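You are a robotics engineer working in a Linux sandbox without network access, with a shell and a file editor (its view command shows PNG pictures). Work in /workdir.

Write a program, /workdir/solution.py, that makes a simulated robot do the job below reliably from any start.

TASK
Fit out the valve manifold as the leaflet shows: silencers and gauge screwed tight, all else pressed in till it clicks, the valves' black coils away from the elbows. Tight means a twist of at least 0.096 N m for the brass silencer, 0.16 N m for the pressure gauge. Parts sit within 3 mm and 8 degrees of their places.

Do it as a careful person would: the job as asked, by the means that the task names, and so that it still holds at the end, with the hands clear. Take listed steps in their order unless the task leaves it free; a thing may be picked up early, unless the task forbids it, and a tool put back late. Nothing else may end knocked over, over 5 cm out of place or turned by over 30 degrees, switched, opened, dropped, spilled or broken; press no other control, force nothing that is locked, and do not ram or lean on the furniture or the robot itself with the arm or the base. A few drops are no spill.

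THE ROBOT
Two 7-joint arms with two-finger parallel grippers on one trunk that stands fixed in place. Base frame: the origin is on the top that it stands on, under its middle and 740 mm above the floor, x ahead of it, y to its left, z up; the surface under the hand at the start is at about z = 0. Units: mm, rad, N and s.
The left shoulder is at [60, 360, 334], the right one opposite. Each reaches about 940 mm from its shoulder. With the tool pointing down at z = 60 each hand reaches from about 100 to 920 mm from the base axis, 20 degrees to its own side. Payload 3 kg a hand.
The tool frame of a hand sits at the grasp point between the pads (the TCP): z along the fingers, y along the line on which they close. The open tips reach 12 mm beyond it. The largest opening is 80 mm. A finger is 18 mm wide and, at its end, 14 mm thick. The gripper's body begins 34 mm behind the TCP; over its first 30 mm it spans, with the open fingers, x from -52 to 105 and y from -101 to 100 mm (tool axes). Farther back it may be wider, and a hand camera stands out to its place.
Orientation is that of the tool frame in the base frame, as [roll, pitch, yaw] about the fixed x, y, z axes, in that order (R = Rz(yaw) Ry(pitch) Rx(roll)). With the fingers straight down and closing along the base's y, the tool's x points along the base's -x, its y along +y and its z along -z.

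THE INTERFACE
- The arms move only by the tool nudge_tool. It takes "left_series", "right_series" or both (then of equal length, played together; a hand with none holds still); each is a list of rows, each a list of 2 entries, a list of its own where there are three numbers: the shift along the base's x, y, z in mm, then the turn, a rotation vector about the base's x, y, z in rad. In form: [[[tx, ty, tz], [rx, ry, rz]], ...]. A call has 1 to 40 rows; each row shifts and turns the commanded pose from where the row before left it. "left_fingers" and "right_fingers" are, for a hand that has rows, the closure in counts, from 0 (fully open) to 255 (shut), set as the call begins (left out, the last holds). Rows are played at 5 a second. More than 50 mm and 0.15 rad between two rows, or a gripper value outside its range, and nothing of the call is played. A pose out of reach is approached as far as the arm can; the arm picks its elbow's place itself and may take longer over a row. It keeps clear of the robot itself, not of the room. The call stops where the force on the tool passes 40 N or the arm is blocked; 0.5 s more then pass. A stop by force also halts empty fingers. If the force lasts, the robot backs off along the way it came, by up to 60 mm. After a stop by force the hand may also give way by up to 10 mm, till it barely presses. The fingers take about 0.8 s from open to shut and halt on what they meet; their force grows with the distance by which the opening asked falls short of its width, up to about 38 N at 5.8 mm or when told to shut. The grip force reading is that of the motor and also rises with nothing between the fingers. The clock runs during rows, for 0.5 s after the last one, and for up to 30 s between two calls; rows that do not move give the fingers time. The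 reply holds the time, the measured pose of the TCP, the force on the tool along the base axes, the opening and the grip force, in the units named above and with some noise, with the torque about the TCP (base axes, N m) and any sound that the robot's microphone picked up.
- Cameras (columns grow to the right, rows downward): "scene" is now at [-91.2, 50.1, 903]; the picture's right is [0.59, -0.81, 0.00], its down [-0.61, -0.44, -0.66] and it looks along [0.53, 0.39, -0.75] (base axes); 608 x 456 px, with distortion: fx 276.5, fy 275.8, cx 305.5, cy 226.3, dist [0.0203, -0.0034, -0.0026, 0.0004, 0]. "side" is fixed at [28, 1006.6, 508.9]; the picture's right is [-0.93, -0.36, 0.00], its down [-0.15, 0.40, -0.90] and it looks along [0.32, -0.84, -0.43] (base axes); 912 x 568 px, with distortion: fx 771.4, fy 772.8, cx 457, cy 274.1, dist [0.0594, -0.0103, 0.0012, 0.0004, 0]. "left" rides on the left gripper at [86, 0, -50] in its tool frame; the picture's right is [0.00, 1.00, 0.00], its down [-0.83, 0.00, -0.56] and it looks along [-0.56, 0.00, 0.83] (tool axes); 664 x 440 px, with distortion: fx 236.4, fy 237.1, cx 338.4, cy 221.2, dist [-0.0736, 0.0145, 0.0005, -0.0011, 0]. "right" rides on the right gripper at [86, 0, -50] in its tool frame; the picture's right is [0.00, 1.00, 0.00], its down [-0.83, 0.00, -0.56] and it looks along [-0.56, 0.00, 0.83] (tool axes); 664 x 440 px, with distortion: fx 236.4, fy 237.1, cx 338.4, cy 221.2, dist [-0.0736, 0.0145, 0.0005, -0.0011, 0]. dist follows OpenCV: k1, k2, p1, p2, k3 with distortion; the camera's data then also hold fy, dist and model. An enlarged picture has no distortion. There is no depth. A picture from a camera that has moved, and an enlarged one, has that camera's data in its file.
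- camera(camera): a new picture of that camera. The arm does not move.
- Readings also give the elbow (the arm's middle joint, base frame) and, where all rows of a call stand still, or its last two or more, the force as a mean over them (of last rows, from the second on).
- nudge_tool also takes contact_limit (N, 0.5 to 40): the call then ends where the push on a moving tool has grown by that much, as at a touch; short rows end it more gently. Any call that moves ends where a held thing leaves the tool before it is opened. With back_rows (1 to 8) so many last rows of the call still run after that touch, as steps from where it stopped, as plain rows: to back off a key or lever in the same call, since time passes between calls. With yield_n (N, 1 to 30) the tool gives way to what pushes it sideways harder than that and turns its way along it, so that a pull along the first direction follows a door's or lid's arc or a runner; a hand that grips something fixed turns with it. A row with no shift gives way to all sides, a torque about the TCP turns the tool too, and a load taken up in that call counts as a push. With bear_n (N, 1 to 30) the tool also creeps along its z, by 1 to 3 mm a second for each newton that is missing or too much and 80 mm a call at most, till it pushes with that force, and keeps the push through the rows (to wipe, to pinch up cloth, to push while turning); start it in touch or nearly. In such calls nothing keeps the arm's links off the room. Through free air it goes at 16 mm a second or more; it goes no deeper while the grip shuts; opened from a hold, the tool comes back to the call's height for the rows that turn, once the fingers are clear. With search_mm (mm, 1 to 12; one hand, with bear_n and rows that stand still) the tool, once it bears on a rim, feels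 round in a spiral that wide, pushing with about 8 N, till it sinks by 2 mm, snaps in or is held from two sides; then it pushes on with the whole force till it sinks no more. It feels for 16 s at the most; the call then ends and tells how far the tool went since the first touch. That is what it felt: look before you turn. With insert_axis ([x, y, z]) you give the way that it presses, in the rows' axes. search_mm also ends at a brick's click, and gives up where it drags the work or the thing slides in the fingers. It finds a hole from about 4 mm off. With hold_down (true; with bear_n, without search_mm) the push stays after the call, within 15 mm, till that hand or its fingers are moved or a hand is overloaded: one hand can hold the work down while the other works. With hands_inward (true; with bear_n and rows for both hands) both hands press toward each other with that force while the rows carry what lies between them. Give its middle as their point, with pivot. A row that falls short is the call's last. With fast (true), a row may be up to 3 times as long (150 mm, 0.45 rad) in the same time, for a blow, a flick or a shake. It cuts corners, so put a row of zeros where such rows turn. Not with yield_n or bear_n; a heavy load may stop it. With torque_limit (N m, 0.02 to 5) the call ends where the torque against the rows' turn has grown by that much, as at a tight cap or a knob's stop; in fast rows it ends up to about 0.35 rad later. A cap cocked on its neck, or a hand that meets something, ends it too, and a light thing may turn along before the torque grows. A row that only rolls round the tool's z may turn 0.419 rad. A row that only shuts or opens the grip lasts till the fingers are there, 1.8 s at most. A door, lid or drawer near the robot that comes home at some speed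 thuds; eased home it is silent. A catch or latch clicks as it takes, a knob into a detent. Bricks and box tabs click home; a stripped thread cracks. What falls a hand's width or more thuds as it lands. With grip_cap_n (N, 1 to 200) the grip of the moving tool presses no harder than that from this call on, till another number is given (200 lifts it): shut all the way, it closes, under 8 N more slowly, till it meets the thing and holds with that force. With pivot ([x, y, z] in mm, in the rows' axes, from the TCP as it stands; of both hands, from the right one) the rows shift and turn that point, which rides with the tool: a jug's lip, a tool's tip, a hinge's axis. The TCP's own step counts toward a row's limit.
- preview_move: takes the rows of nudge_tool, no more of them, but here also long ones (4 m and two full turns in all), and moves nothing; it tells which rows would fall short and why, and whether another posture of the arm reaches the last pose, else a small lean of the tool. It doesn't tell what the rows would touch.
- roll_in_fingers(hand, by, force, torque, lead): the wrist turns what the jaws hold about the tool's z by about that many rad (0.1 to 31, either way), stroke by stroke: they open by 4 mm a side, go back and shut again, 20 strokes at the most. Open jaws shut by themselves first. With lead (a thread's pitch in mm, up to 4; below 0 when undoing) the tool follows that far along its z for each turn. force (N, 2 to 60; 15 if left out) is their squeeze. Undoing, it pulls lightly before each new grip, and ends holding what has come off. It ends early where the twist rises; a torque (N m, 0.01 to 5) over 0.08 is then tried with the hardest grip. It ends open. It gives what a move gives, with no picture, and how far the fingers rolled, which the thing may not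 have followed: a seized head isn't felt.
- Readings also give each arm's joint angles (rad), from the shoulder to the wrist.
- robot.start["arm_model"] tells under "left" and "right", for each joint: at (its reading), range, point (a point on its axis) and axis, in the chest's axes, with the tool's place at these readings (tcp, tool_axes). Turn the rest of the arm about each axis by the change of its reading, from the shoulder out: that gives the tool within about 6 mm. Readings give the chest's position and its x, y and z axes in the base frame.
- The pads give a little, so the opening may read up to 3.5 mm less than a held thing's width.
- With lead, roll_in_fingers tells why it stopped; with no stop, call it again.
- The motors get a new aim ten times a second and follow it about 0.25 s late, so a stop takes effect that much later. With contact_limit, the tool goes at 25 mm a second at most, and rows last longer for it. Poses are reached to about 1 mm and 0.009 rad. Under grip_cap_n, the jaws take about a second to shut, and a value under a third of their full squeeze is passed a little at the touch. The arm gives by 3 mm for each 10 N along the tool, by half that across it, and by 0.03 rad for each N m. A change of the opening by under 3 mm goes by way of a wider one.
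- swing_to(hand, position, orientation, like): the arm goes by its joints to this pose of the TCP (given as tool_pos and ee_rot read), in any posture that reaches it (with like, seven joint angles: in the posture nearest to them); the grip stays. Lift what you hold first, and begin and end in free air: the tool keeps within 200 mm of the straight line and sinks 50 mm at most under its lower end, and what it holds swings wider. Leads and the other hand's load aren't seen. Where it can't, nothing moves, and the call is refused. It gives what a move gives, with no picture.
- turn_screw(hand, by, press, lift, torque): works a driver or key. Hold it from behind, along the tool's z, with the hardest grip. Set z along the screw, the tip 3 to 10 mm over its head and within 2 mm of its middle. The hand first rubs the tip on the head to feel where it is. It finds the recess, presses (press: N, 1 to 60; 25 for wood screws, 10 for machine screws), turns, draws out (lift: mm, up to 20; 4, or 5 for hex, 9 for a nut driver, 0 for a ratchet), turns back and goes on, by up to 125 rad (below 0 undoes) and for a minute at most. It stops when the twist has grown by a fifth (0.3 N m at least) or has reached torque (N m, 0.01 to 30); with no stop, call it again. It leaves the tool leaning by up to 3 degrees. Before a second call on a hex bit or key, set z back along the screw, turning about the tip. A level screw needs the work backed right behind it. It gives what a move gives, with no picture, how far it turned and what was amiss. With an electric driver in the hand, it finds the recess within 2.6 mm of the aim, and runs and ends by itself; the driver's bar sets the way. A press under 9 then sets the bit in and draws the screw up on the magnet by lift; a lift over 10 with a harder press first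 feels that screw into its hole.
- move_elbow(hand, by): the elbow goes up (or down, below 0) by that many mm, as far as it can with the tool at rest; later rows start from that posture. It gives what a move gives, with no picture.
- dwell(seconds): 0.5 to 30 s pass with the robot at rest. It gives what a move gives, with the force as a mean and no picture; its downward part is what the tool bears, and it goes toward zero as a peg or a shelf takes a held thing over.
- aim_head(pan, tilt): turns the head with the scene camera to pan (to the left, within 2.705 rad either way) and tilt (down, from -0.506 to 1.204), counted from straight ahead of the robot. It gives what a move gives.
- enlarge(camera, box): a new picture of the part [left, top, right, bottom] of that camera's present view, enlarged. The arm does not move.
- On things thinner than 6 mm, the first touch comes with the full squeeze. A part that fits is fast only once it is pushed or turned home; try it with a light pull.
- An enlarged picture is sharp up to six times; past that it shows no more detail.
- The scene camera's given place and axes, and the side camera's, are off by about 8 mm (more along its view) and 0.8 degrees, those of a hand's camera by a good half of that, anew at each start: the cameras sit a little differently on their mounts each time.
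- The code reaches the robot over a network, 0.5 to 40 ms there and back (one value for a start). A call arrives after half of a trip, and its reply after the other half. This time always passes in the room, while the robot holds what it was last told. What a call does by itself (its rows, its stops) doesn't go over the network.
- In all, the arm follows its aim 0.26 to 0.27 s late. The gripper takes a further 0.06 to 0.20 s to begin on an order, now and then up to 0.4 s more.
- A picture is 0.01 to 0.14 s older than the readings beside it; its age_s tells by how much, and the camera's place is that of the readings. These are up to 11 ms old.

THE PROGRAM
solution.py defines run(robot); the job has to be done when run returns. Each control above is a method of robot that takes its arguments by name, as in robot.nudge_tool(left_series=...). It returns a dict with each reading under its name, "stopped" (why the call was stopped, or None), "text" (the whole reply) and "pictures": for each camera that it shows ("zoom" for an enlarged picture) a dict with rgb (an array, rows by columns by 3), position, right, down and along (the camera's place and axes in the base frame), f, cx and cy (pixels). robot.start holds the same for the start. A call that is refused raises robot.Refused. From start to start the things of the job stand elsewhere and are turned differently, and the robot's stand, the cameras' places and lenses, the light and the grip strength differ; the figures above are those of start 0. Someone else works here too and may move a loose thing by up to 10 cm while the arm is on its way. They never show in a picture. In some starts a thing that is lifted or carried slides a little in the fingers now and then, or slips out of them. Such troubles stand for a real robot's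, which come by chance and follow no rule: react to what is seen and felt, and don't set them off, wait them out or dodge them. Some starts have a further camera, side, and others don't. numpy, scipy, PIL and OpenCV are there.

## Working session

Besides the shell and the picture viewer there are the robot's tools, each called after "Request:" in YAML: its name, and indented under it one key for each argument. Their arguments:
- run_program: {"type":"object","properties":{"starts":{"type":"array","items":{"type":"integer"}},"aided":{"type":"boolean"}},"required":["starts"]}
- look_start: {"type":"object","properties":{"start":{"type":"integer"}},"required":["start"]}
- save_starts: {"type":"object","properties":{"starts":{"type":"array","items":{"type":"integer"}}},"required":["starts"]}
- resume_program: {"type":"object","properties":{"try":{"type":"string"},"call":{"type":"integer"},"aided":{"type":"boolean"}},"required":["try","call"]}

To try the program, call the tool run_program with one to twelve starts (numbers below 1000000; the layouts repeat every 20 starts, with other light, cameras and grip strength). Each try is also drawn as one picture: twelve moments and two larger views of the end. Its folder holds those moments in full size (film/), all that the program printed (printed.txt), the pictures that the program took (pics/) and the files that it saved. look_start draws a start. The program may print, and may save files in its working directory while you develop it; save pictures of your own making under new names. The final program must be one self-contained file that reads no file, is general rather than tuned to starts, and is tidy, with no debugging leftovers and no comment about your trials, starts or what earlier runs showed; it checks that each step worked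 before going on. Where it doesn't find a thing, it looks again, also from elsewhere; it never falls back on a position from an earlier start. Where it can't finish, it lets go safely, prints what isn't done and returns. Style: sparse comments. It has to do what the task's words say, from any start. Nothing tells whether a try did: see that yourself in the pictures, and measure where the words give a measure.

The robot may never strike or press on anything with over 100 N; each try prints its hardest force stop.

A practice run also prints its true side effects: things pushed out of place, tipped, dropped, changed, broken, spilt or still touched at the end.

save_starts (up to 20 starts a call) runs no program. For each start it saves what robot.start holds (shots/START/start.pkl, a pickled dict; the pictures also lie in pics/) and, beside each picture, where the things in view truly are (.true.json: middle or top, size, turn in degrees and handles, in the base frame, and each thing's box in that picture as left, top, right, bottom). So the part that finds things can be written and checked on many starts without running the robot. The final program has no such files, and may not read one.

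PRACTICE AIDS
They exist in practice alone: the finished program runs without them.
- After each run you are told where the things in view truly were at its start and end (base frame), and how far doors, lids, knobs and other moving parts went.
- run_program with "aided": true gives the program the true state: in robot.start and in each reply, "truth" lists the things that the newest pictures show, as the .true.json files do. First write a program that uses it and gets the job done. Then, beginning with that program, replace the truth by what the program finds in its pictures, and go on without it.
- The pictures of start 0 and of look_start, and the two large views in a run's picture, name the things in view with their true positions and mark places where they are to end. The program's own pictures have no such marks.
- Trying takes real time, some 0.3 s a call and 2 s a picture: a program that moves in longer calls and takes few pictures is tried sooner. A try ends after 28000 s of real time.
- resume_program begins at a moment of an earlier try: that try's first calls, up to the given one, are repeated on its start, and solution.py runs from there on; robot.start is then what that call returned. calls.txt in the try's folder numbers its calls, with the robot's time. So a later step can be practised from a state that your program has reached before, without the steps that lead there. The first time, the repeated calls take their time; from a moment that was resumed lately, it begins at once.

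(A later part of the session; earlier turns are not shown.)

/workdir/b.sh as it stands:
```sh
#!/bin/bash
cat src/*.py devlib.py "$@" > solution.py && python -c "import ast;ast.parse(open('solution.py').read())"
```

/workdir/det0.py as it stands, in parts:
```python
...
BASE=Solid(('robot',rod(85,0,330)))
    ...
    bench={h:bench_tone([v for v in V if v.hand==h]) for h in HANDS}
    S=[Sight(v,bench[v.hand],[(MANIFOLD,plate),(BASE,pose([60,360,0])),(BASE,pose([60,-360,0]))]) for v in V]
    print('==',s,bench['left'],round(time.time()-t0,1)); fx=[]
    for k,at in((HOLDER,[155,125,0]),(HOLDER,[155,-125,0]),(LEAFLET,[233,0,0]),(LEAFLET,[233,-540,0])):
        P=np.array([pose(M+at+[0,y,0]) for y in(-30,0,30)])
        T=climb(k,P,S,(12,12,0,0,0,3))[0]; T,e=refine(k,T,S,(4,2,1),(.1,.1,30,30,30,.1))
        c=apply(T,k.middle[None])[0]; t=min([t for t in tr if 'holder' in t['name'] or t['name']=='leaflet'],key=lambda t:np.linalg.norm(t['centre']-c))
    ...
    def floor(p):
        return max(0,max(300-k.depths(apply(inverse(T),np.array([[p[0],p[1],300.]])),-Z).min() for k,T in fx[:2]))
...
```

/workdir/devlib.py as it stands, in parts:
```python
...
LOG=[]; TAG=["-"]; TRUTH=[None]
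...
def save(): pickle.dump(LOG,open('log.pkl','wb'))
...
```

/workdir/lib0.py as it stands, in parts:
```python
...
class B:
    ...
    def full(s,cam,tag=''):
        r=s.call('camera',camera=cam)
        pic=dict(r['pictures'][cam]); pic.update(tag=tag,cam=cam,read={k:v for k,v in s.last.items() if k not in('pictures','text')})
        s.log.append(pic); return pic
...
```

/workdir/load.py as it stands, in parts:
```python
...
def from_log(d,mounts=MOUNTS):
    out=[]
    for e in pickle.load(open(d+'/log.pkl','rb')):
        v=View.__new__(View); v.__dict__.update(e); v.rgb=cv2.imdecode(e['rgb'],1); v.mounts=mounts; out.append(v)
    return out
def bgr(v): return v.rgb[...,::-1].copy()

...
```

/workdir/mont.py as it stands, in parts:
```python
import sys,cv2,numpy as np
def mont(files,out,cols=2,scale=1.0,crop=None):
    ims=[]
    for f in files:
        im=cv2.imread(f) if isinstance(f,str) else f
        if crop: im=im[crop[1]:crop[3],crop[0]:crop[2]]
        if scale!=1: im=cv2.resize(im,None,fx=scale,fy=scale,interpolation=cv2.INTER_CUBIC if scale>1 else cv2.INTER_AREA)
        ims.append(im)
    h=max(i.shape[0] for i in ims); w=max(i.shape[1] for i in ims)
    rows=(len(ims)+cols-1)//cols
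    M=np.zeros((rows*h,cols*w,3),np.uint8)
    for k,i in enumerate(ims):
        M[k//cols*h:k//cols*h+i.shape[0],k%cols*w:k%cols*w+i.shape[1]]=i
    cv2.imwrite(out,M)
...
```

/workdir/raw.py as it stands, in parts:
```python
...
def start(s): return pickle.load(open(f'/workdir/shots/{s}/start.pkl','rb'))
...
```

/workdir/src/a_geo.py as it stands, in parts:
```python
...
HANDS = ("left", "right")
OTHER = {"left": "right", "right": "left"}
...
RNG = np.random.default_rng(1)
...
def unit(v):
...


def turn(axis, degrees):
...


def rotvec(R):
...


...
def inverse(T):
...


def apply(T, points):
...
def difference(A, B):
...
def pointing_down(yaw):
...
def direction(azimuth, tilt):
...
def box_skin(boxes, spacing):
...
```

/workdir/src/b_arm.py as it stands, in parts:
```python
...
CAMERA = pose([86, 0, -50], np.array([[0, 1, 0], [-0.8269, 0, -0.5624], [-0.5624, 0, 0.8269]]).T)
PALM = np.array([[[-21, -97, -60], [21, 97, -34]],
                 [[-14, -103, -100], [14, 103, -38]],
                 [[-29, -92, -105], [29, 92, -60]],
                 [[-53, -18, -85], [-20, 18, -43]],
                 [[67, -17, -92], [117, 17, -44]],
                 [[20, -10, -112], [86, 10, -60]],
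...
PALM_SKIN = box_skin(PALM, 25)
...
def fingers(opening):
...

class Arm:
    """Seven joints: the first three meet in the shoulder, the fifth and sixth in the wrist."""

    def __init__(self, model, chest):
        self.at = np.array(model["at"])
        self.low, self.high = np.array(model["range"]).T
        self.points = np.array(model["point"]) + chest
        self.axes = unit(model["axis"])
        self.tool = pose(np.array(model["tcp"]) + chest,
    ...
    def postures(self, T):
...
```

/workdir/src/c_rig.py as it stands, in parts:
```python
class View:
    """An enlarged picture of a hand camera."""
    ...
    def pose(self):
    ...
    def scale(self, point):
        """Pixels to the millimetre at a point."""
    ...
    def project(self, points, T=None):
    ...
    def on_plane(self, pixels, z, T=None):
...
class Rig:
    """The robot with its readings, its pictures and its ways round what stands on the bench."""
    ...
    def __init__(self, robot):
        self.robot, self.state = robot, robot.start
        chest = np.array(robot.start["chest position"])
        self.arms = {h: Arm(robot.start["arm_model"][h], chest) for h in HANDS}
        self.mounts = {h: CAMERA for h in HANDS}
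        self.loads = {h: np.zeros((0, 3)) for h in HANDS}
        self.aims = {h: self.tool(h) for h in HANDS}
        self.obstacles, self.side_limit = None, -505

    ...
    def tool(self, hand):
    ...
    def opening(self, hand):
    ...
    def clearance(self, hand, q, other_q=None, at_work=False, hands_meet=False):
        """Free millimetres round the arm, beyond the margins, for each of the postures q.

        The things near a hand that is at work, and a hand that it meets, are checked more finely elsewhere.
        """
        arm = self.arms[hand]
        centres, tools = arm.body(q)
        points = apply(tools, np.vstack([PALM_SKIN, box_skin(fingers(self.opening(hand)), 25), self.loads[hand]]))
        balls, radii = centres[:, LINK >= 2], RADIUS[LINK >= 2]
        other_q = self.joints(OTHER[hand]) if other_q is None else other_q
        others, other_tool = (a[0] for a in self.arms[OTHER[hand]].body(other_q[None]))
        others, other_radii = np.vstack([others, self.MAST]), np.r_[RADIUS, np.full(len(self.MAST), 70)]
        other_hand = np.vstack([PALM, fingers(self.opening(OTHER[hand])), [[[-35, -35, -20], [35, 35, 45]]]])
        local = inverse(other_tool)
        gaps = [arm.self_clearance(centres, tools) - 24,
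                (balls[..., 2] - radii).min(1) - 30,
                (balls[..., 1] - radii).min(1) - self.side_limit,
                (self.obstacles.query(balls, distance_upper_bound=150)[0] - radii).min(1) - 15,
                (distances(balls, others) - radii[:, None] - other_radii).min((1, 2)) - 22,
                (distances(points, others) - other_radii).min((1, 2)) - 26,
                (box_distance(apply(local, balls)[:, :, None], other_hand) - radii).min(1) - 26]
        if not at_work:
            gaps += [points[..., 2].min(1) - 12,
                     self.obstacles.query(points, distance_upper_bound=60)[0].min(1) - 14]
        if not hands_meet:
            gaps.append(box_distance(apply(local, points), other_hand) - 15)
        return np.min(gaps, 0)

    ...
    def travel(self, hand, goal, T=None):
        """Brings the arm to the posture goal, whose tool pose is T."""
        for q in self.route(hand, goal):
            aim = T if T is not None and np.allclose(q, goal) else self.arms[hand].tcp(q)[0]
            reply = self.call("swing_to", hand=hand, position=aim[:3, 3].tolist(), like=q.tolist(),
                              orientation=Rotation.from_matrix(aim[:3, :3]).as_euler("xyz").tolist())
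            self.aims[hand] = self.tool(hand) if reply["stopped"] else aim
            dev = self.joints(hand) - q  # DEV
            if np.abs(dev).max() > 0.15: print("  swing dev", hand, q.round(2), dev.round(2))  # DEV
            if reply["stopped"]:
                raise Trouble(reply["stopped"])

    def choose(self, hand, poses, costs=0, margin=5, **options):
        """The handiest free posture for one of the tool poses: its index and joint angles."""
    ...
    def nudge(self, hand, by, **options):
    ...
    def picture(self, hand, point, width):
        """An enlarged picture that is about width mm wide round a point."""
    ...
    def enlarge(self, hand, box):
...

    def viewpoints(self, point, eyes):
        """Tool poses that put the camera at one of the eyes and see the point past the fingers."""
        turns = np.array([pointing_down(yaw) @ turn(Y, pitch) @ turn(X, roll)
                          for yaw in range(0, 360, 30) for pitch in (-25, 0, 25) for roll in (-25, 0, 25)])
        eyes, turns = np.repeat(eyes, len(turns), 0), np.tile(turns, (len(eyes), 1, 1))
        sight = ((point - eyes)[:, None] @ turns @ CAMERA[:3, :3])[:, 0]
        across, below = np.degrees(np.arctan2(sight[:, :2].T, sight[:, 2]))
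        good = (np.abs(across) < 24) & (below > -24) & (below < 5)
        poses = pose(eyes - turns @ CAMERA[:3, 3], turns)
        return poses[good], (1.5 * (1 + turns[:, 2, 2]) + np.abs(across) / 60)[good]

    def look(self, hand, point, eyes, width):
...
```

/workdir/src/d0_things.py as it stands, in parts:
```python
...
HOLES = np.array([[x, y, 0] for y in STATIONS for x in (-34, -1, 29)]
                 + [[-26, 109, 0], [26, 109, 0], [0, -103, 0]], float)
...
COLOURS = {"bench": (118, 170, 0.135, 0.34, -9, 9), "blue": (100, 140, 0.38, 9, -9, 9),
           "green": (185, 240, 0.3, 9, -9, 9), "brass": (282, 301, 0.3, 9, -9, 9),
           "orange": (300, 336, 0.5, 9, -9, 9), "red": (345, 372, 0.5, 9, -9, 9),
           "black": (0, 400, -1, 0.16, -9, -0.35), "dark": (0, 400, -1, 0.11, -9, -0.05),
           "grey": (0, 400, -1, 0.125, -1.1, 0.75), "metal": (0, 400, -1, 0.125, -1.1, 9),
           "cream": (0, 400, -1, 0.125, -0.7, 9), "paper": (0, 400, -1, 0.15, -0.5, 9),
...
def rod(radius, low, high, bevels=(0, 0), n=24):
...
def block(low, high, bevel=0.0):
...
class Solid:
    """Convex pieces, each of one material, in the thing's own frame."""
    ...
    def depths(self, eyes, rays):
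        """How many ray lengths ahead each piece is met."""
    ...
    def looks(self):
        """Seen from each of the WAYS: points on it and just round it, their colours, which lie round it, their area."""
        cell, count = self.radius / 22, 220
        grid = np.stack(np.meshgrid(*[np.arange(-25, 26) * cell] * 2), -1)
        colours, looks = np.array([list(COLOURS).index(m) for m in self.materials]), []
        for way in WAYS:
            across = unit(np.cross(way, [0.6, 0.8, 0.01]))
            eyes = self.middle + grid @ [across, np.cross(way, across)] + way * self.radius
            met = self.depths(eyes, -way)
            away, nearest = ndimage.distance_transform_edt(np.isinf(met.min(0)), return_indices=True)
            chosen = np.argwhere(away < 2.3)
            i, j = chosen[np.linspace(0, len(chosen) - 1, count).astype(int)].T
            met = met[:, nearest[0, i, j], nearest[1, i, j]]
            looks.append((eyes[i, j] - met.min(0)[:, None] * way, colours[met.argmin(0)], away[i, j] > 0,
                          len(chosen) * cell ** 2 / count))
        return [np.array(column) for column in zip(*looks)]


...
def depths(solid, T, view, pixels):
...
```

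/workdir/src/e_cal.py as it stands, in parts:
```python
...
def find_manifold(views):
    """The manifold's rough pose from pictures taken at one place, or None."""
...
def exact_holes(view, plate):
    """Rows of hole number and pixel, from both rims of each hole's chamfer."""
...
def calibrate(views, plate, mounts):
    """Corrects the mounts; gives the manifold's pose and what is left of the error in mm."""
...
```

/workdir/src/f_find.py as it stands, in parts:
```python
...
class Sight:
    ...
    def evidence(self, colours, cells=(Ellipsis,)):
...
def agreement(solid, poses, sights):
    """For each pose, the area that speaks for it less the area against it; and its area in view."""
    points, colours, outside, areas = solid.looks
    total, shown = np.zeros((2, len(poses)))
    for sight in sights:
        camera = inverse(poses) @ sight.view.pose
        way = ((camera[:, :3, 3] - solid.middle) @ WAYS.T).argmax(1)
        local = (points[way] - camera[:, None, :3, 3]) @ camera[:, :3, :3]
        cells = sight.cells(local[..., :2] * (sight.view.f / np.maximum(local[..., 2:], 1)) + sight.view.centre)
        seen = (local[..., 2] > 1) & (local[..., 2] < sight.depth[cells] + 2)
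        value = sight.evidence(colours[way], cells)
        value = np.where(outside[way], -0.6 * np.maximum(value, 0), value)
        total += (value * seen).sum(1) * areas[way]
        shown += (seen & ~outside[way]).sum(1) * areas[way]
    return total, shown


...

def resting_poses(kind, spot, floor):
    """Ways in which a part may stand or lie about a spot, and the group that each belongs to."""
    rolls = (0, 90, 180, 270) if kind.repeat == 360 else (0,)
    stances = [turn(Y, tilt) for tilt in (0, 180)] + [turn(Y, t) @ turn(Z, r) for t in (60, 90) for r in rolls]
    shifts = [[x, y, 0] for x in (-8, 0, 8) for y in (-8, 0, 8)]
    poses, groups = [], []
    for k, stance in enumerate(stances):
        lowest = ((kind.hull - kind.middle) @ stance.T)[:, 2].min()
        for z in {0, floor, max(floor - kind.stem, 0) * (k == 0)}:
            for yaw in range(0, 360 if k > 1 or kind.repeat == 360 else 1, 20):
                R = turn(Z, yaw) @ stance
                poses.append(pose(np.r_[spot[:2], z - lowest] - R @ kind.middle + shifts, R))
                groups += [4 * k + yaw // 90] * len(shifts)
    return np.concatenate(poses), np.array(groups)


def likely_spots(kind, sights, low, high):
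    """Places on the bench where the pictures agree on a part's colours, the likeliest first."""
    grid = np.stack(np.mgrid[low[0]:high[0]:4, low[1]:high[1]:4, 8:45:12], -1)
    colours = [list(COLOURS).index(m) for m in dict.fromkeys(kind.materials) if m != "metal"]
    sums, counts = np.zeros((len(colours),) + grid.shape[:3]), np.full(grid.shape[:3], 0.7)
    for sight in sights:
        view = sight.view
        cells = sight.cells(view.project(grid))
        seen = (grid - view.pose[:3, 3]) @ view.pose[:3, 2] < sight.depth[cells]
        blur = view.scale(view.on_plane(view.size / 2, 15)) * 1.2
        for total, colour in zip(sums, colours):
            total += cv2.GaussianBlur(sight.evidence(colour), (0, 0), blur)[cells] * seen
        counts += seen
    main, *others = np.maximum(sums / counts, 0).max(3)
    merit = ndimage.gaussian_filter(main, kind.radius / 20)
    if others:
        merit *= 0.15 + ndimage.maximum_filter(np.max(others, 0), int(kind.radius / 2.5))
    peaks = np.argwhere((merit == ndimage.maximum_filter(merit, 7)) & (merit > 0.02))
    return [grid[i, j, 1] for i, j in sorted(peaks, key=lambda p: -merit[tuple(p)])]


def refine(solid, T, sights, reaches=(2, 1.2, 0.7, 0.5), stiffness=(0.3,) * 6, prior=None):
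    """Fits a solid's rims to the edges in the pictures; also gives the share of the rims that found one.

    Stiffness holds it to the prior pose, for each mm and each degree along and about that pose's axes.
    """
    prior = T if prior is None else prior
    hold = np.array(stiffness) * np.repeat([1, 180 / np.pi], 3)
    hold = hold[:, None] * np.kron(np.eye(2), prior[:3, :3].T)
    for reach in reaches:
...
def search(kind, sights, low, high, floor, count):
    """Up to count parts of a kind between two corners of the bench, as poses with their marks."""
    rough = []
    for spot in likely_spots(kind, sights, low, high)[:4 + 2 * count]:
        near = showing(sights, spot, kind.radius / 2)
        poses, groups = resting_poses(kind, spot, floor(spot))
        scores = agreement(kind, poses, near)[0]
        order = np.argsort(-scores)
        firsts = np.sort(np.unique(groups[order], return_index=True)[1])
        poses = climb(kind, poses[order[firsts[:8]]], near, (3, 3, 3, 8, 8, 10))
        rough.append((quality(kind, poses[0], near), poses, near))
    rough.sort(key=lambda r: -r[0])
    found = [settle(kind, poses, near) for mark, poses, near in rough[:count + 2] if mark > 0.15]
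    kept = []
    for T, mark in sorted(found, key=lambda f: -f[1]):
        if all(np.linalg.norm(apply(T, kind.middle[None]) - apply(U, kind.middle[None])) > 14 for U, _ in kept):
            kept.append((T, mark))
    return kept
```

View /workdir/v/a.png

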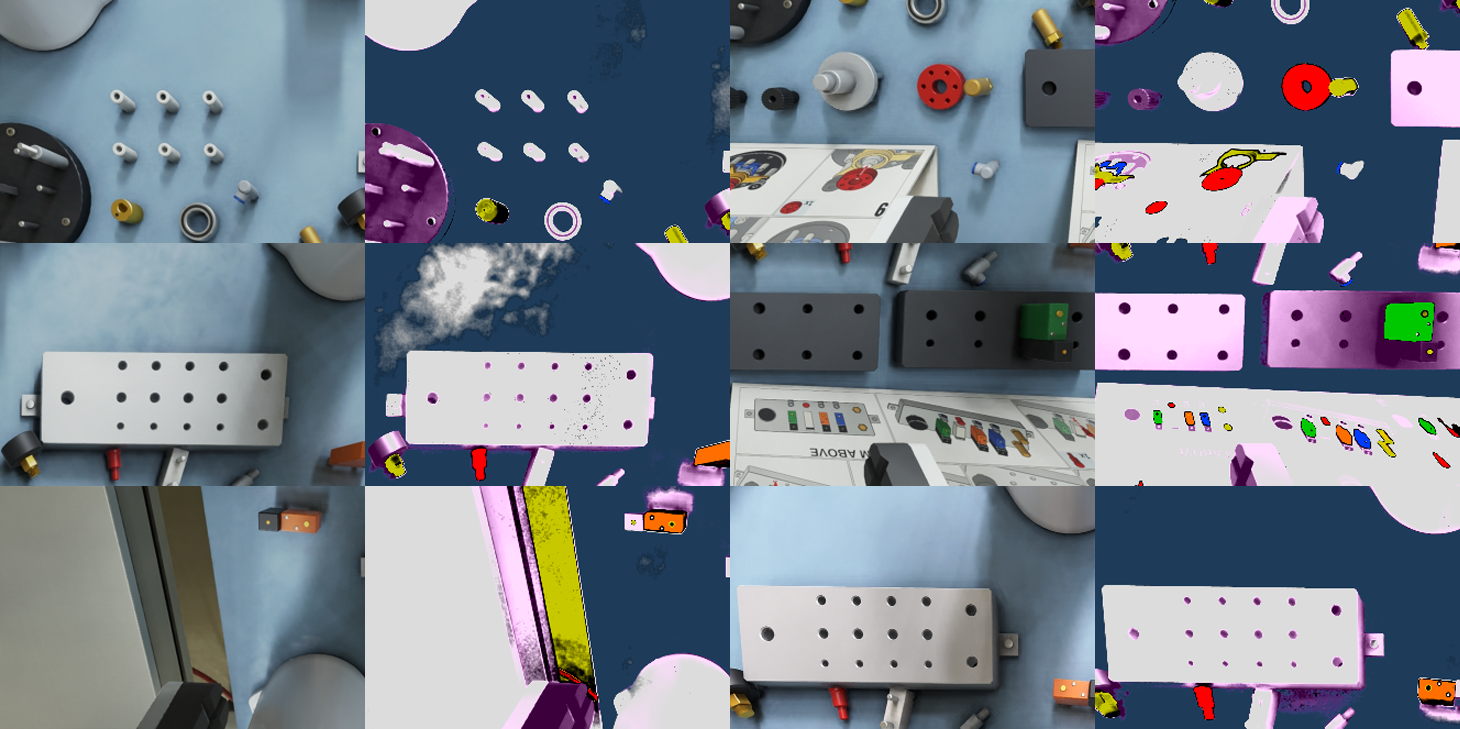

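```bash
cd /workdir && python - <<'E'
s=open('/workdir/src/d0_things.py').read()
s=s.replace('''        return [np.array(column) for column in zip(*looks)]
''','''        points, colours, outside, areas = (np.array(column) for column in zip(*looks))
        counts = np.bincount(colours.ravel())
        rarity = np.clip(np.sqrt(counts.max() / counts[colours]), 1, 3)
        return points, colours, outside, areas[:, None] * np.where(colours == list(COLOURS).index("metal"), 1, rarity)
''')
s=s.replace('"brass": (282, 301, 0.3','"brass": (276, 302, 0.3').replace('"orange": (300, 336','"orange": (299, 338').replace('"red": (345, 372','"red": (343, 376')
s=s.replace('"black": (0, 400, -1, 0.16','"black": (0, 440, -1, 0.16').replace('(0, 400,','(0, 440,')
open('/workdir/src/d0_things.py','w').write(s)
s=open('/workdir/src/f_find.py').read()
s=s.replace('''        total += (value * seen).sum(1) * areas[way]
        shown += (seen & ~outside[way]).sum(1) * areas[way]''','''        total += (value * seen * areas[way]).sum(1)
        shown += ((seen & ~outside[way]) * areas[way]).sum(1)''')
a=s.index('def resting_poses'); b=s.index('def refine')
s=s[:a]+'''def resting_poses(kind, spot, floor):
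    """Ways in which a part may stand or lie with its body about a spot, and the group that each belongs to."""
    rolls = (0, 90, 180, 270) if kind.repeat == 360 else (0,)
    stances = [turn(Y, tilt) for tilt in (0, 180)] + [turn(Y, t) @ turn(Z, r) for t in (60, 90) for r in rolls]
    shifts = np.array([[x, y, 0] for x in (-1, 0, 1) for y in (-1, 0, 1)]) * kind.radius / 4.5
    body = kind.corners[0].mean(0)
    poses, groups = [], []
    for k, stance in enumerate(stances):
        lowest = ((kind.hull - body) @ stance.T)[:, 2].min()
        for z in {0, floor, max(floor - kind.stem, 0) * (k == 0)}:
            for yaw in range(0, 360 if k > 1 or kind.repeat == 360 else 1, 20):
                R = turn(Z, yaw) @ stance
                poses.append(pose(np.r_[spot[:2], z - lowest] - R @ body + shifts, R))
                groups += [4 * k + yaw // 90] * len(shifts)
    return np.concatenate(poses), np.array(groups)


def likely_spots(kind, sights, low, high):
    """Places on the bench where the pictures agree on a patch of a part's colours, the likeliest first."""
    grid = np.stack(np.mgrid[low[0]:high[0]:4, low[1]:high[1]:4, 8:49:10], -1).astype(np.float32)
    main, *others = [list(COLOURS).index(m) for m in dict.fromkeys(kind.materials) if m != "metal"]
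    width = np.ptp(kind.corners[0], axis=0).min()
    sums, counts = np.zeros(grid.shape[:3]), np.full(grid.shape[:3], 0.7)
    for sight in sights:
        view = sight.view
        size = view.scale(view.on_plane(view.size / 2, 15)) / 2
        patch = np.maximum(sight.evidence(main), 0)
        patch = cv2.GaussianBlur(patch, (0, 0), size * width / 4) - cv2.blur(patch, (int(size * kind.radius * 2),) * 2)
        if others:
            trim = cv2.blur(np.max([sight.evidence(colour) for colour in others], 0), (2, 2))
            patch *= np.maximum(cv2.dilate(trim, np.ones((int(size * kind.radius * 1.6),) * 2)), 0.35)
        cells = sight.cells(view.project(grid))
        seen = (grid - view.pose[:3, 3]) @ view.pose[:3, 2] < sight.depth[cells]
        sums += patch[cells] * seen
        counts += seen
    merit = sums / counts
    peaks = np.argwhere((merit == ndimage.maximum_filter(merit, (7, 7, 9))) & (merit > 0.05))
    return [grid[tuple(p)] for p in sorted(peaks, key=lambda p: -merit[tuple(p)])]


'''+s[b:]
s=s.replace("[:4 + 2 * count]","[:3 + 2 * count]")
open('/workdir/src/f_find.py','w').write(s)
s=open('/workdir/det0.py').read()
s=s.replace("(BASE,pose([60,-360,0]))])","(BASE,pose([60,-360,0])),(Solid(('robot',block([-600,326,-5],[900,1200,0]))),pose(M)),(Solid(('robot',block([-600,345,0],[226,1200,106]))),pose(M))])")
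s=s.replace("P=np.array([pose(M+at+[0,y,0]) for y in(-30,0,30)])","P=np.array([pose(M+at+[0,y,0]) for y in(-40,-15,15,40)])").replace("T,e=refine(k,T,S,(4,2,1)","T,e=refine(k,T,S,(8,4,2,1)")
open('/workdir/det0.py','w').write(s)
E
cat > two.sh <<'E'
#!/bin/bash
# two.sh script "args1" "args2"
python $1 $2 > o1.txt 2>&1 &
python $1 $3 > o2.txt 2>&1; wait; cat o1.txt o2.txt
E
chmod +x two.sh; ./two.sh det0.py "2 0 8 9" "5 12 13 14"
```

```text
== 2 [-0.16  0.13  4.96] 3.0
  fix [-0.6  0.3 -0. ] -0.3 0.56 0.75;  fix [-0.9  0.3 -0. ] 0.4 0.37 0.81;  fix [ 0.2 -1.4 -0.5] 0.4 0.43 0.71;  fix [ -0.5 -20.2  -0.5] -0.2 0.63 0.54;8.0
   blue valve [1.12 d1.0 t1/0 y-0] 13
   orange valve [0.52 d22.2 t89/0 y-89] [0.49 d16.5 t156/0 y-69] [FALSE [515. 221.  18.] 0.36] 21
   green valve [1.11 d16.3 t91/0 y110] 30
   silencer [1.14 d3.5 t82/90] [1.02 d3.7 t178/0] [FALSE [ 508. -217.   12.] 0.81] [FALSE [ 311. -265.   18.] 0.74] 40
   gauge [1.05 d2.0 t90/90] [FALSE [523. 173.  19.] 0.60] [FALSE [518.  11.  17.] 0.36] 49
   plug [1.23 d1.6 t80/86] [FALSE [ 504. -248.   26.] 1.22] 53
   blanking module [1.27 d1.3 t180/180] [FALSE [297. 392.  29.] 0.33] 62
   elbow [1.29 d1.6 t92/90] [1.13 d4.2 t4/0 y-0] [FALSE [ 496. -188.    4.] 0.95] [0.94 d2.5 t3/0 y0] [FALSE [ 243. -167.    5.] 0.64] 75
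== 0 [-0.14  0.11  4.65] 2.4
  fix [-1.1  1.7  0. ] -0.3 0.26 0.63;  fix [0.3 0.5 0. ] 0.1 0.36 0.83;  fix [ 0.7  3.4 -0.5] 0.1 0.31 0.62;  fix [ 2.8 -0.6 -0.5] -0.1 0.35 0.6;6.6
   blue valve [0.76 d1.9 t3/0 y-11] [FALSE [565. 202.  13.] 0.36] 10
   orange valve [0.96 d15.1 t89/0 y62] 14
   green valve [0.90 d3.3 t3/0 y1] 18
   silencer [0.97 d6.4 t178/0] [0.89 d2.4 t6/0] [FALSE [545. -87.   5.] 0.79] [FALSE [ 360. -115.   11.] 0.73] 25
   gauge [1.24 d0.7 t2/0] [FALSE [577. 130.  19.] 0.65] 28
   plug [FALSE [556. -91.  30.] 1.16] [FALSE [460. -35.   5.] 1.01] [FALSE [458.  -2.   5.] 1.01] 31
   blanking module [0.84 d14.0 t179/0 y180] 36
   elbow [1.22 d5.0 t2/0 y-7] [0.91 d2.6 t92/90] [FALSE [243. -68.  18.] 0.70] [0.69 d2.5 t6/0 y5] [FALSE [242. -20.  18.] 0.65] 43
== 8 [-0.12  0.09  4.8 ] 2.3
  fix [ 0.4 -0.5 -0. ] 0.0 0.74 0.91;  fix [ 0.1 -0.4 -0. ] -0.1 0.5 0.8;  fix [ 0.1 -0.3 -0.5] -0.1 0.53 0.63;  fix [-0.  -2.3 -0.5] 0.0 0.57 0.62;7.3
   blue valve [1.40 d0.5 t94/90] [FALSE [518. 302.  14.] 0.52] 13
   orange valve [1.37 d0.7 t0/0 y1] [FALSE [513. 271.  11.] 0.33] 18
   green valve [1.39 d0.9 t1/0 y-0] [FALSE [518. 113.   9.] 0.56] [FALSE [516. 252.  12.] 0.55] 22
   silencer [1.47 d2.0 t89/90] [1.15 d0.6 t1/0] [FALSE [ 313. -162.   18.] 0.82] 28
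   gauge [FALSE [526.  78.  25.] 0.63] [FALSE [270.  43.  20.] 0.50] [FALSE [249. 145.  -4.] 0.44] 32
   plug [FALSE [ 504. -141.   30.] 1.29] [FALSE [405. -55.   3.] 0.97] 36
   blanking module [1.50 d1.8 t1/0 y-0] 40
   elbow [1.35 d1.4 t2/0 y0] [1.30 d2.1 t2/0 y-1] [FALSE [ 188. -118.   11.] 0.78] [FALSE [244. -69.  19.] 0.78] [FALSE [ 194. -112.   26.] 0.62] 48
== 9 [-0.11  0.1   4.63] 2.3
  fix [-0.3 -0.1 -0. ] 0.2 0.56 0.73;  fix [ 0.4 -0.   0. ] 0.2 0.64 0.85;  fix [ 1.8 -0.3 -0.5] 0.3 0.52 0.68;  fix [ 1.6  0.1 -0.5] -0.3 0.4 0.61;7.8
   blue valve [1.09 d15.1 t92/0 y-141] 13
   orange valve [1.18 d1.2 t1/0 y0] [FALSE [553. 101.  11.] 0.36] 17
   green valve [1.23 d1.4 t1/0 y0] [FALSE [551. 200.   7.] 0.33] 22
   silencer [1.15 d0.4 t1/0] [0.98 d1.5 t3/0] [FALSE [ 361. -215.   22.] 0.90] [FALSE [ 545. -164.    6.] 0.77] 28
   gauge [1.43 d0.8 t57/57] [FALSE [296.  85.  -1.] 0.39] [FALSE [552.  38.  21.] 0.32] 34
   plug [FALSE [ 472. -128.    7.] 1.05] [FALSE [ 446. -116.    7.] 1.01] 37
   blanking module 42
   elbow [1.24 d1.6 t1/0 y-5] [1.18 d1.6 t4/0 y-4] [1.05 d2.0 t6/0 y-3] [FALSE [ 295. -170.   17.] 0.61] [FALSE [ 239. -165.   17.] 0.49] 50
== 5 [-0.13  0.13  4.92] 3.1
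  fix [ 0.   0.5 -0. ] -0.0 0.66 0.75;  fix [-0.3  0.4 -0. ] 0.0 0.57 0.79;  fix [ 0.3 -0.5 -0.5] -0.1 0.63 0.76;  fix [  0.  -20.7  -0.5] 0.0 0.58 0.54;9.0
   blue valve [1.17 d1.0 t1/0 y-0] [FALSE [528. 217.  31.] 0.48] [FALSE [274. 216.  10.] 0.36] 17
   orange valve [1.19 d0.9 t1/0 y-0] 24
   green valve [1.31 d0.8 t1/0 y1] 33
   silencer [1.47 d5.6 t179/0] [1.18 d4.1 t179/0] [FALSE [ 308. -266.   18.] 0.91] [FALSE [ 508. -216.    7.] 0.66] 40
   gauge [1.50 d1.6 t89/90] [FALSE [522. 128.  18.] 0.36] [FALSE [513. -40.  22.] 0.34] 48
   plug [FALSE [ 503. -246.   32.] 1.30] [FALSE [ 397. -180.    4.] 1.00] 53
   blanking module [1.58 d2.0 t2/0 y1] 57
   elbow [1.33 d2.7 t89/90] [1.17 d0.4 t90/90] [FALSE [ 242. -217.   18.] 1.10] [FALSE [ 497. -190.    6.] 1.02] [FALSE [ 188. -164.   22.] 1.00] 67
== 12 [-0.14  0.08  4.87] 2.5
  fix [-2.  -0.3 -0. ] 0.3 0.33 0.68;  fix [-1.3 -0.3  0. ] 0.3 0.44 0.8;  fix [ 0.1 -1.9 -0.5] -0.5 0.41 0.62;  fix [ 1.1 -6.8 -0.5] 0.6 0.42 0.6;7.8
   blue valve [1.10 d1.3 t0/0 y-0] 13
   orange valve [1.08 d2.1 t7/0 y1] 17
   green valve [0.82 d3.1 t1/0 y1] 22
   silencer [1.15 d7.3 t178/0] [0.98 d2.8 t1/0] [FALSE [311. -66.  18.] 0.84] [FALSE [505. -56.   7.] 0.70] 28
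   gauge [FALSE [515. 188.  19.] 0.89] 33
   plug [FALSE [503. -40.  40.] 1.21] [FALSE [398.  36.  11.] 1.05] [FALSE [422.  21.   6.] 1.02] 37
   blanking module [FALSE [414. 103.  33.] 0.85] 42
   elbow [1.16 d2.9 t72/69] [1.06 d5.0 t16/0 y0] [0.94 d2.1 t1/0 y-8] [FALSE [189. -16.  20.] 0.73] [FALSE [245. -19.  20.] 0.66] 50
== 13 [-0.17  0.15  4.78] 1.9
  fix [ 0.3  0.4 -0. ] -0.5 0.74 0.68;  fix [-0.5  0.4 -0. ] -0.1 0.69 0.8;  fix [ 1.  -1.1 -0.5] -0.3 0.59 0.72;  fix [-0.9  3.1 -0.5] -0.2 0.82 0.58;7.3
   blue valve [1.22 d0.6 t0/0 y-1] 13
   orange valve [1.55 d0.6 t91/90] 19
   green valve [1.22 d0.6 t1/0 y-1] [FALSE [506. 265.   9.] 0.58] [FALSE [504. 152.  24.] 0.50] 28
   silencer [1.28 d2.2 t3/0] [1.15 d2.7 t1/0] [FALSE [ 507. -210.    6.] 0.92] [FALSE [ 311. -263.   21.] 0.89] 32
   gauge [1.40 d1.1 t3/0] [FALSE [506. -11.  15.] 0.46] 37
   plug [1.50 d0.9 t0/0] [FALSE [ 503. -244.   31.] 1.30] 41
   blanking module 45
   elbow [1.29 d1.8 t0/0 y-1] [1.22 d0.8 t90/90] [1.19 d3.9 t7/0 y-0] [FALSE [388. 191.  31.] 0.92] 55
== 14 [-0.14  0.1   4.73] 2.1
  fix [ 0.2 -0.1 -0. ] -0.1 0.86 0.88;  fix [-0.1 -0.3  0. ] -0.1 0.7 0.83;  fix [ 0.5 -0.9 -0.5] 0.2 0.46 0.64;  fix [  0.3 -25.5  -0.5] -0.0 0.39 0.58;7.1
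   blue valve [1.51 d0.7 t85/86] 12
   orange valve [0.98 d1.7 t1/0 y-0] 17
   green valve [1.43 d0.9 t0/0 y0] 23
   silencer [1.42 d0.6 t2/0] [1.32 d0.9 t1/0] [FALSE [ 360. -264.   16.] 0.93] [FALSE [ 544. -227.    6.] 0.67] 28
   gauge [FALSE [569. 124.  21.] 0.47] [FALSE [484. 424.   7.] 0.39] [FALSE [577. -19.  20.] 0.30] 33
   plug [1.43 d0.4 t1/0] [FALSE [ 555. -249.   35.] 1.18] [FALSE [ 474. -169.    7.] 0.93] 36
   blanking module [1.65 d0.7 t0/0 y-0] 41
   elbow [1.45 d2.0 t93/90] [1.31 d1.7 t2/0 y1] [FALSE [ 236. -169.   15.] 1.08] [FALSE [ 295. -219.   17.] 0.88] [FALSE [ 240. -216.   22.] 0.84] 48
```

```bash
cd /workdir && cat > src/db_world.py <<'E'


def slab(low, high, material="robot"):
    return Solid((material, block(low, high)))


PEDESTAL = Solid(("robot", rod(85, 0, 330)))
# The workplace, from the bench under the manifold's middle: the bench's edge, the next table with what
# stands on it, its switch box, and the walls.
WORKPLACE = [slab([-600, 326, -5], [900, 1200, 0]), slab([-600, 343, 0], [228, 1200, 108]),
             slab([-600, 420, 0], [228, 1200, 170]), slab([-600, 343, 0], [-180, 1200, 390]),
             slab([228, 350, 0], [340, 1200, 80]), slab([450, -1200, 0], [900, 1200, 900])]
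FIXTURES = [(HOLDER, [155, 125, 0]), (HOLDER, [155, -125, 0]), (LEAFLET, [233, 0, 0]), (LEAFLET, [233, -540, 0])]
REGION = np.array([[-130, -400, 0], [345, 322, 0]])


class Heights:
    """How high things stand over each square millimetre."""

    CORNER, SHAPE = np.array([-100, -700]), (900, 1600)

    def __init__(self, grid=None):
        self.grid = np.zeros(self.SHAPE, np.float32) if grid is None else grid

    def cells(self, points):
        return tuple(np.clip(points[..., k] - self.CORNER[k] + 0.5, 0, self.SHAPE[k] - 1).astype(int) for k in (0, 1))

    def plus(self, things):
        grid = self.grid.copy()
        for solid, T in things:
            rows, columns = self.cells(apply(T, solid.hull))
            window = np.s_[rows.min():rows.max() + 1, columns.min():columns.max() + 1]
            eyes = np.dstack([*np.mgrid[window] + self.CORNER[:, None, None], np.full(grid[window].shape, 1000)])
            grid[window] = np.maximum(grid[window], 1000 - solid.depths(apply(inverse(T), eyes), -T[2, :3]).min(0))
        return Heights(grid)

    def widened(self, by):
        return Heights(cv2.dilate(self.grid, cv2.getStructuringElement(cv2.MORPH_ELLIPSE, (2 * by + 1,) * 2)))

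    def under(self, points):
        return self.grid[self.cells(points)]

    def headroom(self, points):
        """How far the lowest of the points (..., n, 3) is above what stands under it."""
        return (points[..., 2] - self.under(points)).min(-1)

    def surface(self):
        """A search tree of points on the tops and sides of all that is tall."""
        filled = np.arange(70, 900, 10) <= self.widened(5).grid[::10, ::10, None]
        skin = np.argwhere(filled & ~ndimage.binary_erosion(filled, border_value=1))
        return cKDTree(skin * 10 + np.r_[self.CORNER, 70])
E
python - <<'E'
s=open('/workdir/src/c_rig.py').read()
s=s.replace("self.obstacles, self.side_limit = None, -505","self.furniture, self.floor, self.side_limit = None, None, -505")
s=s.replace("(balls[..., 2] - radii).min(1) - 30,","(balls[..., 2] - radii).min(1) - 75,").replace("self.obstacles.query(balls","self.furniture.query(balls")
s=s.replace('''            gaps += [points[..., 2].min(1) - 12,
                     self.obstacles.query(points, distance_upper_bound=60)[0].min(1) - 14]''','''            gaps.append(self.floor.headroom(points) - 10)''')
s=s.replace('''        points = apply(tools, np.vstack([PALM_SKIN, box_skin(fingers(self.opening(hand)), 25), self.loads[hand]]))
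''','''        points = apply(tools, np.vstack([hand_skin(round(self.opening(hand)), 20), self.loads[hand]]))
''')
a=s.index("    def viewpoints(")
s=s[:a]+'''    def look(self, hand, point, eyes, width, costs=0, askew=0):
        """A picture of a point from one of the eyes; askew puts the point that far off the camera's axis."""
        turns = np.array([pointing_down(yaw) @ turn(Y, pitch) @ turn(X, roll)
                          for yaw in range(0, 360, 30) for pitch in (-25, 0, 25) for roll in (-25, 0, 25)])
        costs = np.repeat(np.broadcast_to(costs, len(eyes)), len(turns))
        eyes, turns = np.repeat(eyes, len(turns), 0), np.tile(turns, (len(eyes), 1, 1))
        sight = ((point - eyes)[:, None] @ turns @ CAMERA[:3, :3])[:, 0]
        across, below = np.degrees(np.arctan2(sight[:, :2].T, sight[:, 2]))
        good = (np.abs(across - askew) < 20) & (below > -26) & (below < 3)
        poses = pose(eyes - turns @ CAMERA[:3, 3], turns)[good]
        i, q = self.choose(hand, poses, (costs + 1.5 * (1 + turns[:, 2, 2]) + np.abs(across - askew) / 60)[good], 10)
        self.travel(hand, q, poses[i])
        return self.picture(hand, point, width)

    def sweep(self, hand, eye, region):
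        """Up to four pictures of a region of the bench from about the eye."""
        tried = list(itertools.product((0, 60, 120), (0, 180, 30, -30, 90, -90), (30, 15)))
        turns = np.array([pointing_down(yaw) @ turn(Y, pitch) for _, yaw, pitch in tried])
        poses = pose(eye + np.outer([out for out, _, _ in tried], X) - turns @ CAMERA[:3, 3], turns)
        costs = [out / 25 + 3 * abs(np.sin(np.radians(yaw))) + (pitch < 30) for out, yaw, pitch in tried]
        i, q = self.choose(hand, poses, costs, 10)
        self.travel(hand, q, poses[i])
        lens = self.robot.start["pictures"][hand]
        whole, views = View(lens, hand, self.tool(hand), 0, self.mounts), []
        for corner in itertools.product((0.14, 0.49), (0.02, 0.36)):
            covered = whole.on_plane((corner + RNG.random((200, 2)) * 0.37) * whole.size, 0)
            if ((covered > region[0]) & (covered < region[1]))[:, :2].all(1).mean() > 0.2:
                views.append(self.enlarge(hand, np.r_[corner, np.add(corner, 0.37)] * np.tile(whole.size, 2)))
        return views

    def park(self, hand):
        """Takes an arm up and out of the other's way."""
        spot = [420, -280 if hand == "right" else 640, 400]
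        if np.linalg.norm(self.tool(hand)[:3, 3] - spot) > 30:
            poses = np.array([pose(spot, pointing_down(yaw)) for yaw in (0, 45, -45)])
            i, q = self.choose(hand, poses)
            self.travel(hand, q, poses[i])
'''
s=s.replace('''        """Brings the arm to the posture goal, whose tool pose is T."""
''','''        """Brings the arm to the posture goal, whose tool pose is T."""
        low = 10 - self.floor.headroom(apply(self.tool(hand), np.vstack([
            hand_skin(round(self.opening(hand)), 20), self.loads[hand]])))
        if low > 5:
            self.nudge(hand, min(low, 90) * Z)
''')
s=s.replace('''        arm = self.arms[hand]
        index, q = arm.postures(poses)
        if len(q):''','''        arm = self.arms[hand]
        index, q = arm.postures(poses)
        if len(q):''')
open('/workdir/src/c_rig.py','w').write(s)
s=open('/workdir/src/b_arm.py').read()
s=s.replace('''class Arm:''','''@functools.lru_cache(maxsize=None)
def hand_skin(opening, spacing):
    """Points all over a hand, more widely spaced farther from the fingers."""
    parts = (fingers(opening), 1), (PALM[[0, 1, 3, 4]], 2), (PALM[[2, 5, 6, 7]], 5)
    return np.vstack([box_skin(boxes, min(spacing * k, 20)) for boxes, k in parts]).astype(np.float32)


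class Arm:''')
open('/workdir/src/b_arm.py','w').write(s)
E
cat > m10.py <<'E'
def run(robot):
  try:
    t0=time.time(); rig=Rig(robot)
    def setw(things):
        H=Heights().plus(things); rig.floor=H.widened(18); rig.furniture=H.surface(); return H
    I=np.eye(4)
    setw([(slab([100,-700,0],[800,900,110]),I),(slab([540,-700,0],[800,900,200]),I),(slab([620,-700,0],[800,900,270]),I),(slab([690,-700,0],[800,900,900]),I)])
    for h in HANDS: rig.nudge(h,[0,0,370-rig.tool(h)[2,3]])
    rig.park('left'); TAG[0]='sweep'; plate=None; V=[]
    for x,y in((380,230),(380,50),(380,350)):
        V+=(vs:=rig.sweep('right',np.array([x,y,370.]),np.array([[100,-300],[600,700]]).T.T@np.eye(2,3))); plate=find_manifold(vs)
        if plate is not None: break
    M=plate[:3,3]*[1,1,0]; B=pose(M,plate[:3,:3]); print('rough',plate[:3,3],round(time.time()-t0))
    room=[(s,B) for s in WORKPLACE]
    setw(room+[(slab([-130,-900,0],[450,330,70]),B)]+[(LEAFLET,B@pose([228,y,0])) for y in(50,-270,-580)])
    C=[]
    for h in HANDS[::-1]:
        rig.park(OTHER[h]); TAG[0]='sweep'
        for x,y in ((190,-80),(30,-90),(200,-300),(20,-290)) if h=='right' else ((200,100),(220,300),(60,270)):
            try: V+=rig.sweep(h,M+[x,y,360],M+REGION)
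            except Trouble as e: print('FAIL sweep',h,x,y,e)
        TAG[0]='cal'
        for k,az in enumerate((0,60,110,250,300,0)):
            eyes=np.array([plate[:3,3]+direction(az+d,t)*(250,320)[k%2] for d in(0,25,-25,50,-50) for t in((30,20) if k<5 else(3,10))])
            try: C.append(rig.look(h,plate[:3,3],eyes,290,np.arange(10)*0.25,(18,-18)[k%2]))
            except Trouble as e: print('FAIL cal',h,az,e)
    m={h:CAMERA for h in HANDS}
    p2,err=calibrate(C+V,plate,rig.mounts); plate,err=calibrate(C,plate,rig.mounts)
    for p in(p2,plate): print('plate',p[:3,3],np.degrees(rotvec(p[:3,:3])[2]).round(2),err.round(3),round(time.time()-t0),rig.state['time'],len(V))
    tr={}
    for e in LOG:
        for t in e['truth'] or []: tr[t['name'],tuple(t['centre'])]=t
    mine=('valve','blanking module','brass silencer','pressure gauge','elbow connector','stop plug','brass cam','output flange')
    P=sorted([t for t in tr.values() if t['name'].endswith(mine)]+[t for t in tr.values() if t['name']=='ring roller'][:1],key=lambda t:-t['centre'][1])
    for n,t in enumerate(P):
        p=np.array(t['centre']); TAG[0]='near%d'%n; h='left' if p[1]>380 or (p[1]>250 and p[0]>400) else 'right'
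        try:
            rig.park(OTHER[h]); first=None
            for k in range(2):
                ways=np.array([direction(az,tl) for az in range(0,360,45) for tl in(20,35)])
                c=np.tile([.4,0],8) if first is None else 3*np.maximum(ways@first-0.7,0)/0.3
                v=rig.look(h,p,p+ways*210,170,c); first=unit(v.pose[:3,3]-p); LOG[-1]['aim']=t
        except Trouble as e: print('FAIL near',h,p,e)
    print(round(time.time()-t0))
  finally: save()
E
./b.sh m10.py
```

```text
(no output)
```

Request:
run_program:
  starts: [12]
  aided: true

```text
start 12: the program ran to its end; ended at 146 s after 119 calls; force stops 0; side effects: none; picture: runs/016_start12/film.png
truly, at the start (base frame, mm): blue valve middle [330.0, 434.0, 27.0], turned -107.0 degrees; orange valve middle [434.0, 632.0, 27.0], turned -158.0 degrees; green valve middle [196.0, 587.0, 27.0], turned -103.0 degrees; blanking module middle [404.0, 501.0, 23.0], turned -91.0 degrees; elbow connector middle [267.0, 174.0, 19.0], turned 13.0 degrees; elbow connector middle [320.0, 300.0, 19.0], turned -149.0 degrees; elbow connector middle [461.0, 293.0, 7.0], turned 146.0 degrees; stop plug middle [440.0, 349.0, 12.0], turned -15.0 degrees; brass silencer middle [355.0, 83.0, 23.0], turned 93.0 degrees; brass silencer middle [321.0, 175.0, 23.0], turned -85.0 degrees; pressure gauge middle [412.0, 102.0, 22.0], turned 71.0 degrees; valve holder middle [405.0, 475.0, 10.0], turned -90.0 degrees; leaflet middle [574.0, -190.0, 133.0], turned -90.0 degrees; leaflet middle [574.0, 350.0, 133.0], turned -90.0 degrees; pin carrier middle [405.0, -65.0, 29.0], turned -75.0 degrees; output flange middle [410.0, 30.0, 7.0], turned -90.0 degrees
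truly, at the end (base frame, mm): blue valve middle [330.0, 434.0, 27.0], turned -107.0 degrees; orange valve middle [434.0, 632.0, 27.0], turned -158.0 degrees; green valve middle [196.0, 587.0, 27.0], turned -103.0 degrees; blanking module middle [404.0, 501.0, 23.0], turned -91.0 degrees; elbow connector middle [267.0, 174.0, 19.0], turned 13.0 degrees; elbow connector middle [320.0, 300.0, 19.0], turned -149.0 degrees; elbow connector middle [461.0, 293.0, 7.0], turned 146.0 degrees; stop plug middle [440.0, 349.0, 12.0], turned -15.0 degrees; brass silencer middle [355.0, 83.0, 23.0], turned 93.0 degrees; brass silencer middle [321.0, 175.0, 23.0], turned -85.0 degrees; pressure gauge middle [412.0, 102.0, 22.0], turned 71.0 degrees; pin carrier middle [405.0, -65.0, 29.0], turned -75.0 degrees; output flange middle [410.0, 30.0, 7.0], turned -90.0 degrees; ball bearing middle [320.0, 15.0, 6.0], turned -90.0 degrees; brass cam middle [310.0, -65.0, 10.0], turned -40.0 degrees; knurled nut middle [425.0, -145.0, 12.0], turned -90.0 degrees
truly, parts that move: third main switch turns from 0 (shut) to 90 (open) degrees: 90 at the start, 90 to 90 on the way, 90 at the end
rough [250.35 349.45  26.  ] 13
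plate [250.06 350.15  26.61] 0.04 0.367 118 63.0 26
plate [250.08 350.2   26.7 ] 0.03 0.367 118 63.0 26
222
```

```bash
cd /workdir && cat > cal10.py <<'E'
from load import *
m={h:CAMERA for h in HANDS}; V=from_log(sys.argv[1],m); C=[v for v in V if v.tag=='cal']
P0=pose([250,350,26]); t0=time.time(); plate,err=calibrate(C,P0,m); print(time.time()-t0)
H=apply(plate,HOLES); ims=[]
for v in C:
    s=exact_holes(v,plate); r=(v.on_plane(s[:,1:],plate[2,3])-H[s[:,0].astype(int)])[:,:2]
    print(v.hand,len(s),v.scale(plate[:3,3]).round(1),(v.pose[:3,3]-plate[:3,3]).round(),r.mean(0),r.std(0),np.abs(r-r.mean(0)).max().round(2))
    im=bgr(v)
    for p,e in zip(s[:,1:],r):
        q=v.project(v.on_plane(p,26)+np.r_[e,0]*30); cv2.line(im,tuple(p.astype(int)),tuple(q.astype(int)),(0,0,255),2)
    ims.append(im)
mont(ims,'v/a.png',4,0.55)
for h in HANDS: print(difference(CAMERA,m[h])*[1,1,1,57,57,57])
E
python cal10.py runs/016_start12
```

```text
3.085310220718384
right 14 2.2 [ 85.  -2. 231.] [-0.28  0.1 ] [0.11 0.13] 0.33
right 14 2.2 [ 56.  93. 296.] [0.01 0.11] [0.12 0.08] 0.26
right 14 2.2 [ 43.  72. 230.] [ 0.6 -0. ] [0.08 0.08] 0.23
right 15 2.2 [ -53. -149.  274.] [0.17 0.22] [0.06 0.1 ] 0.21
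right 14 2.1 [  64. -107.  213.] [ 0.24 -0.02] [0.14 0.06] 0.26
right 15 2.2 [ 18.   1. 315.] [-0.25 -0.11] [0.14 0.11] 0.29
left 14 2.1 [ 84.  -1. 234.] [ 0.38 -0.22] [0.11 0.1 ] 0.22
left 15 2.1 [ 80. 137. 276.] [ 0.12 -0.14] [0.13 0.11] 0.2
left 15 2.2 [-30.  79. 234.] [0.04 0.07] [0.14 0.13] 0.31
left 15 2.2 [ -39. -104.  299.] [-0.17 -0.72] [0.13 0.09] 0.34
left 15 2.1 [  61. -110.  216.] [-0.26  0.05] [0.11 0.12] 0.27
left 15 2.2 [ 15.  -2. 318.] [-0.4   0.43] [0.23 0.2 ] 0.51
[ 1.38 -0.64  1.16 -0.16 -0.29 -0.26]
[-2.19  0.22  2.77 -0.24  0.31  0.08]
```

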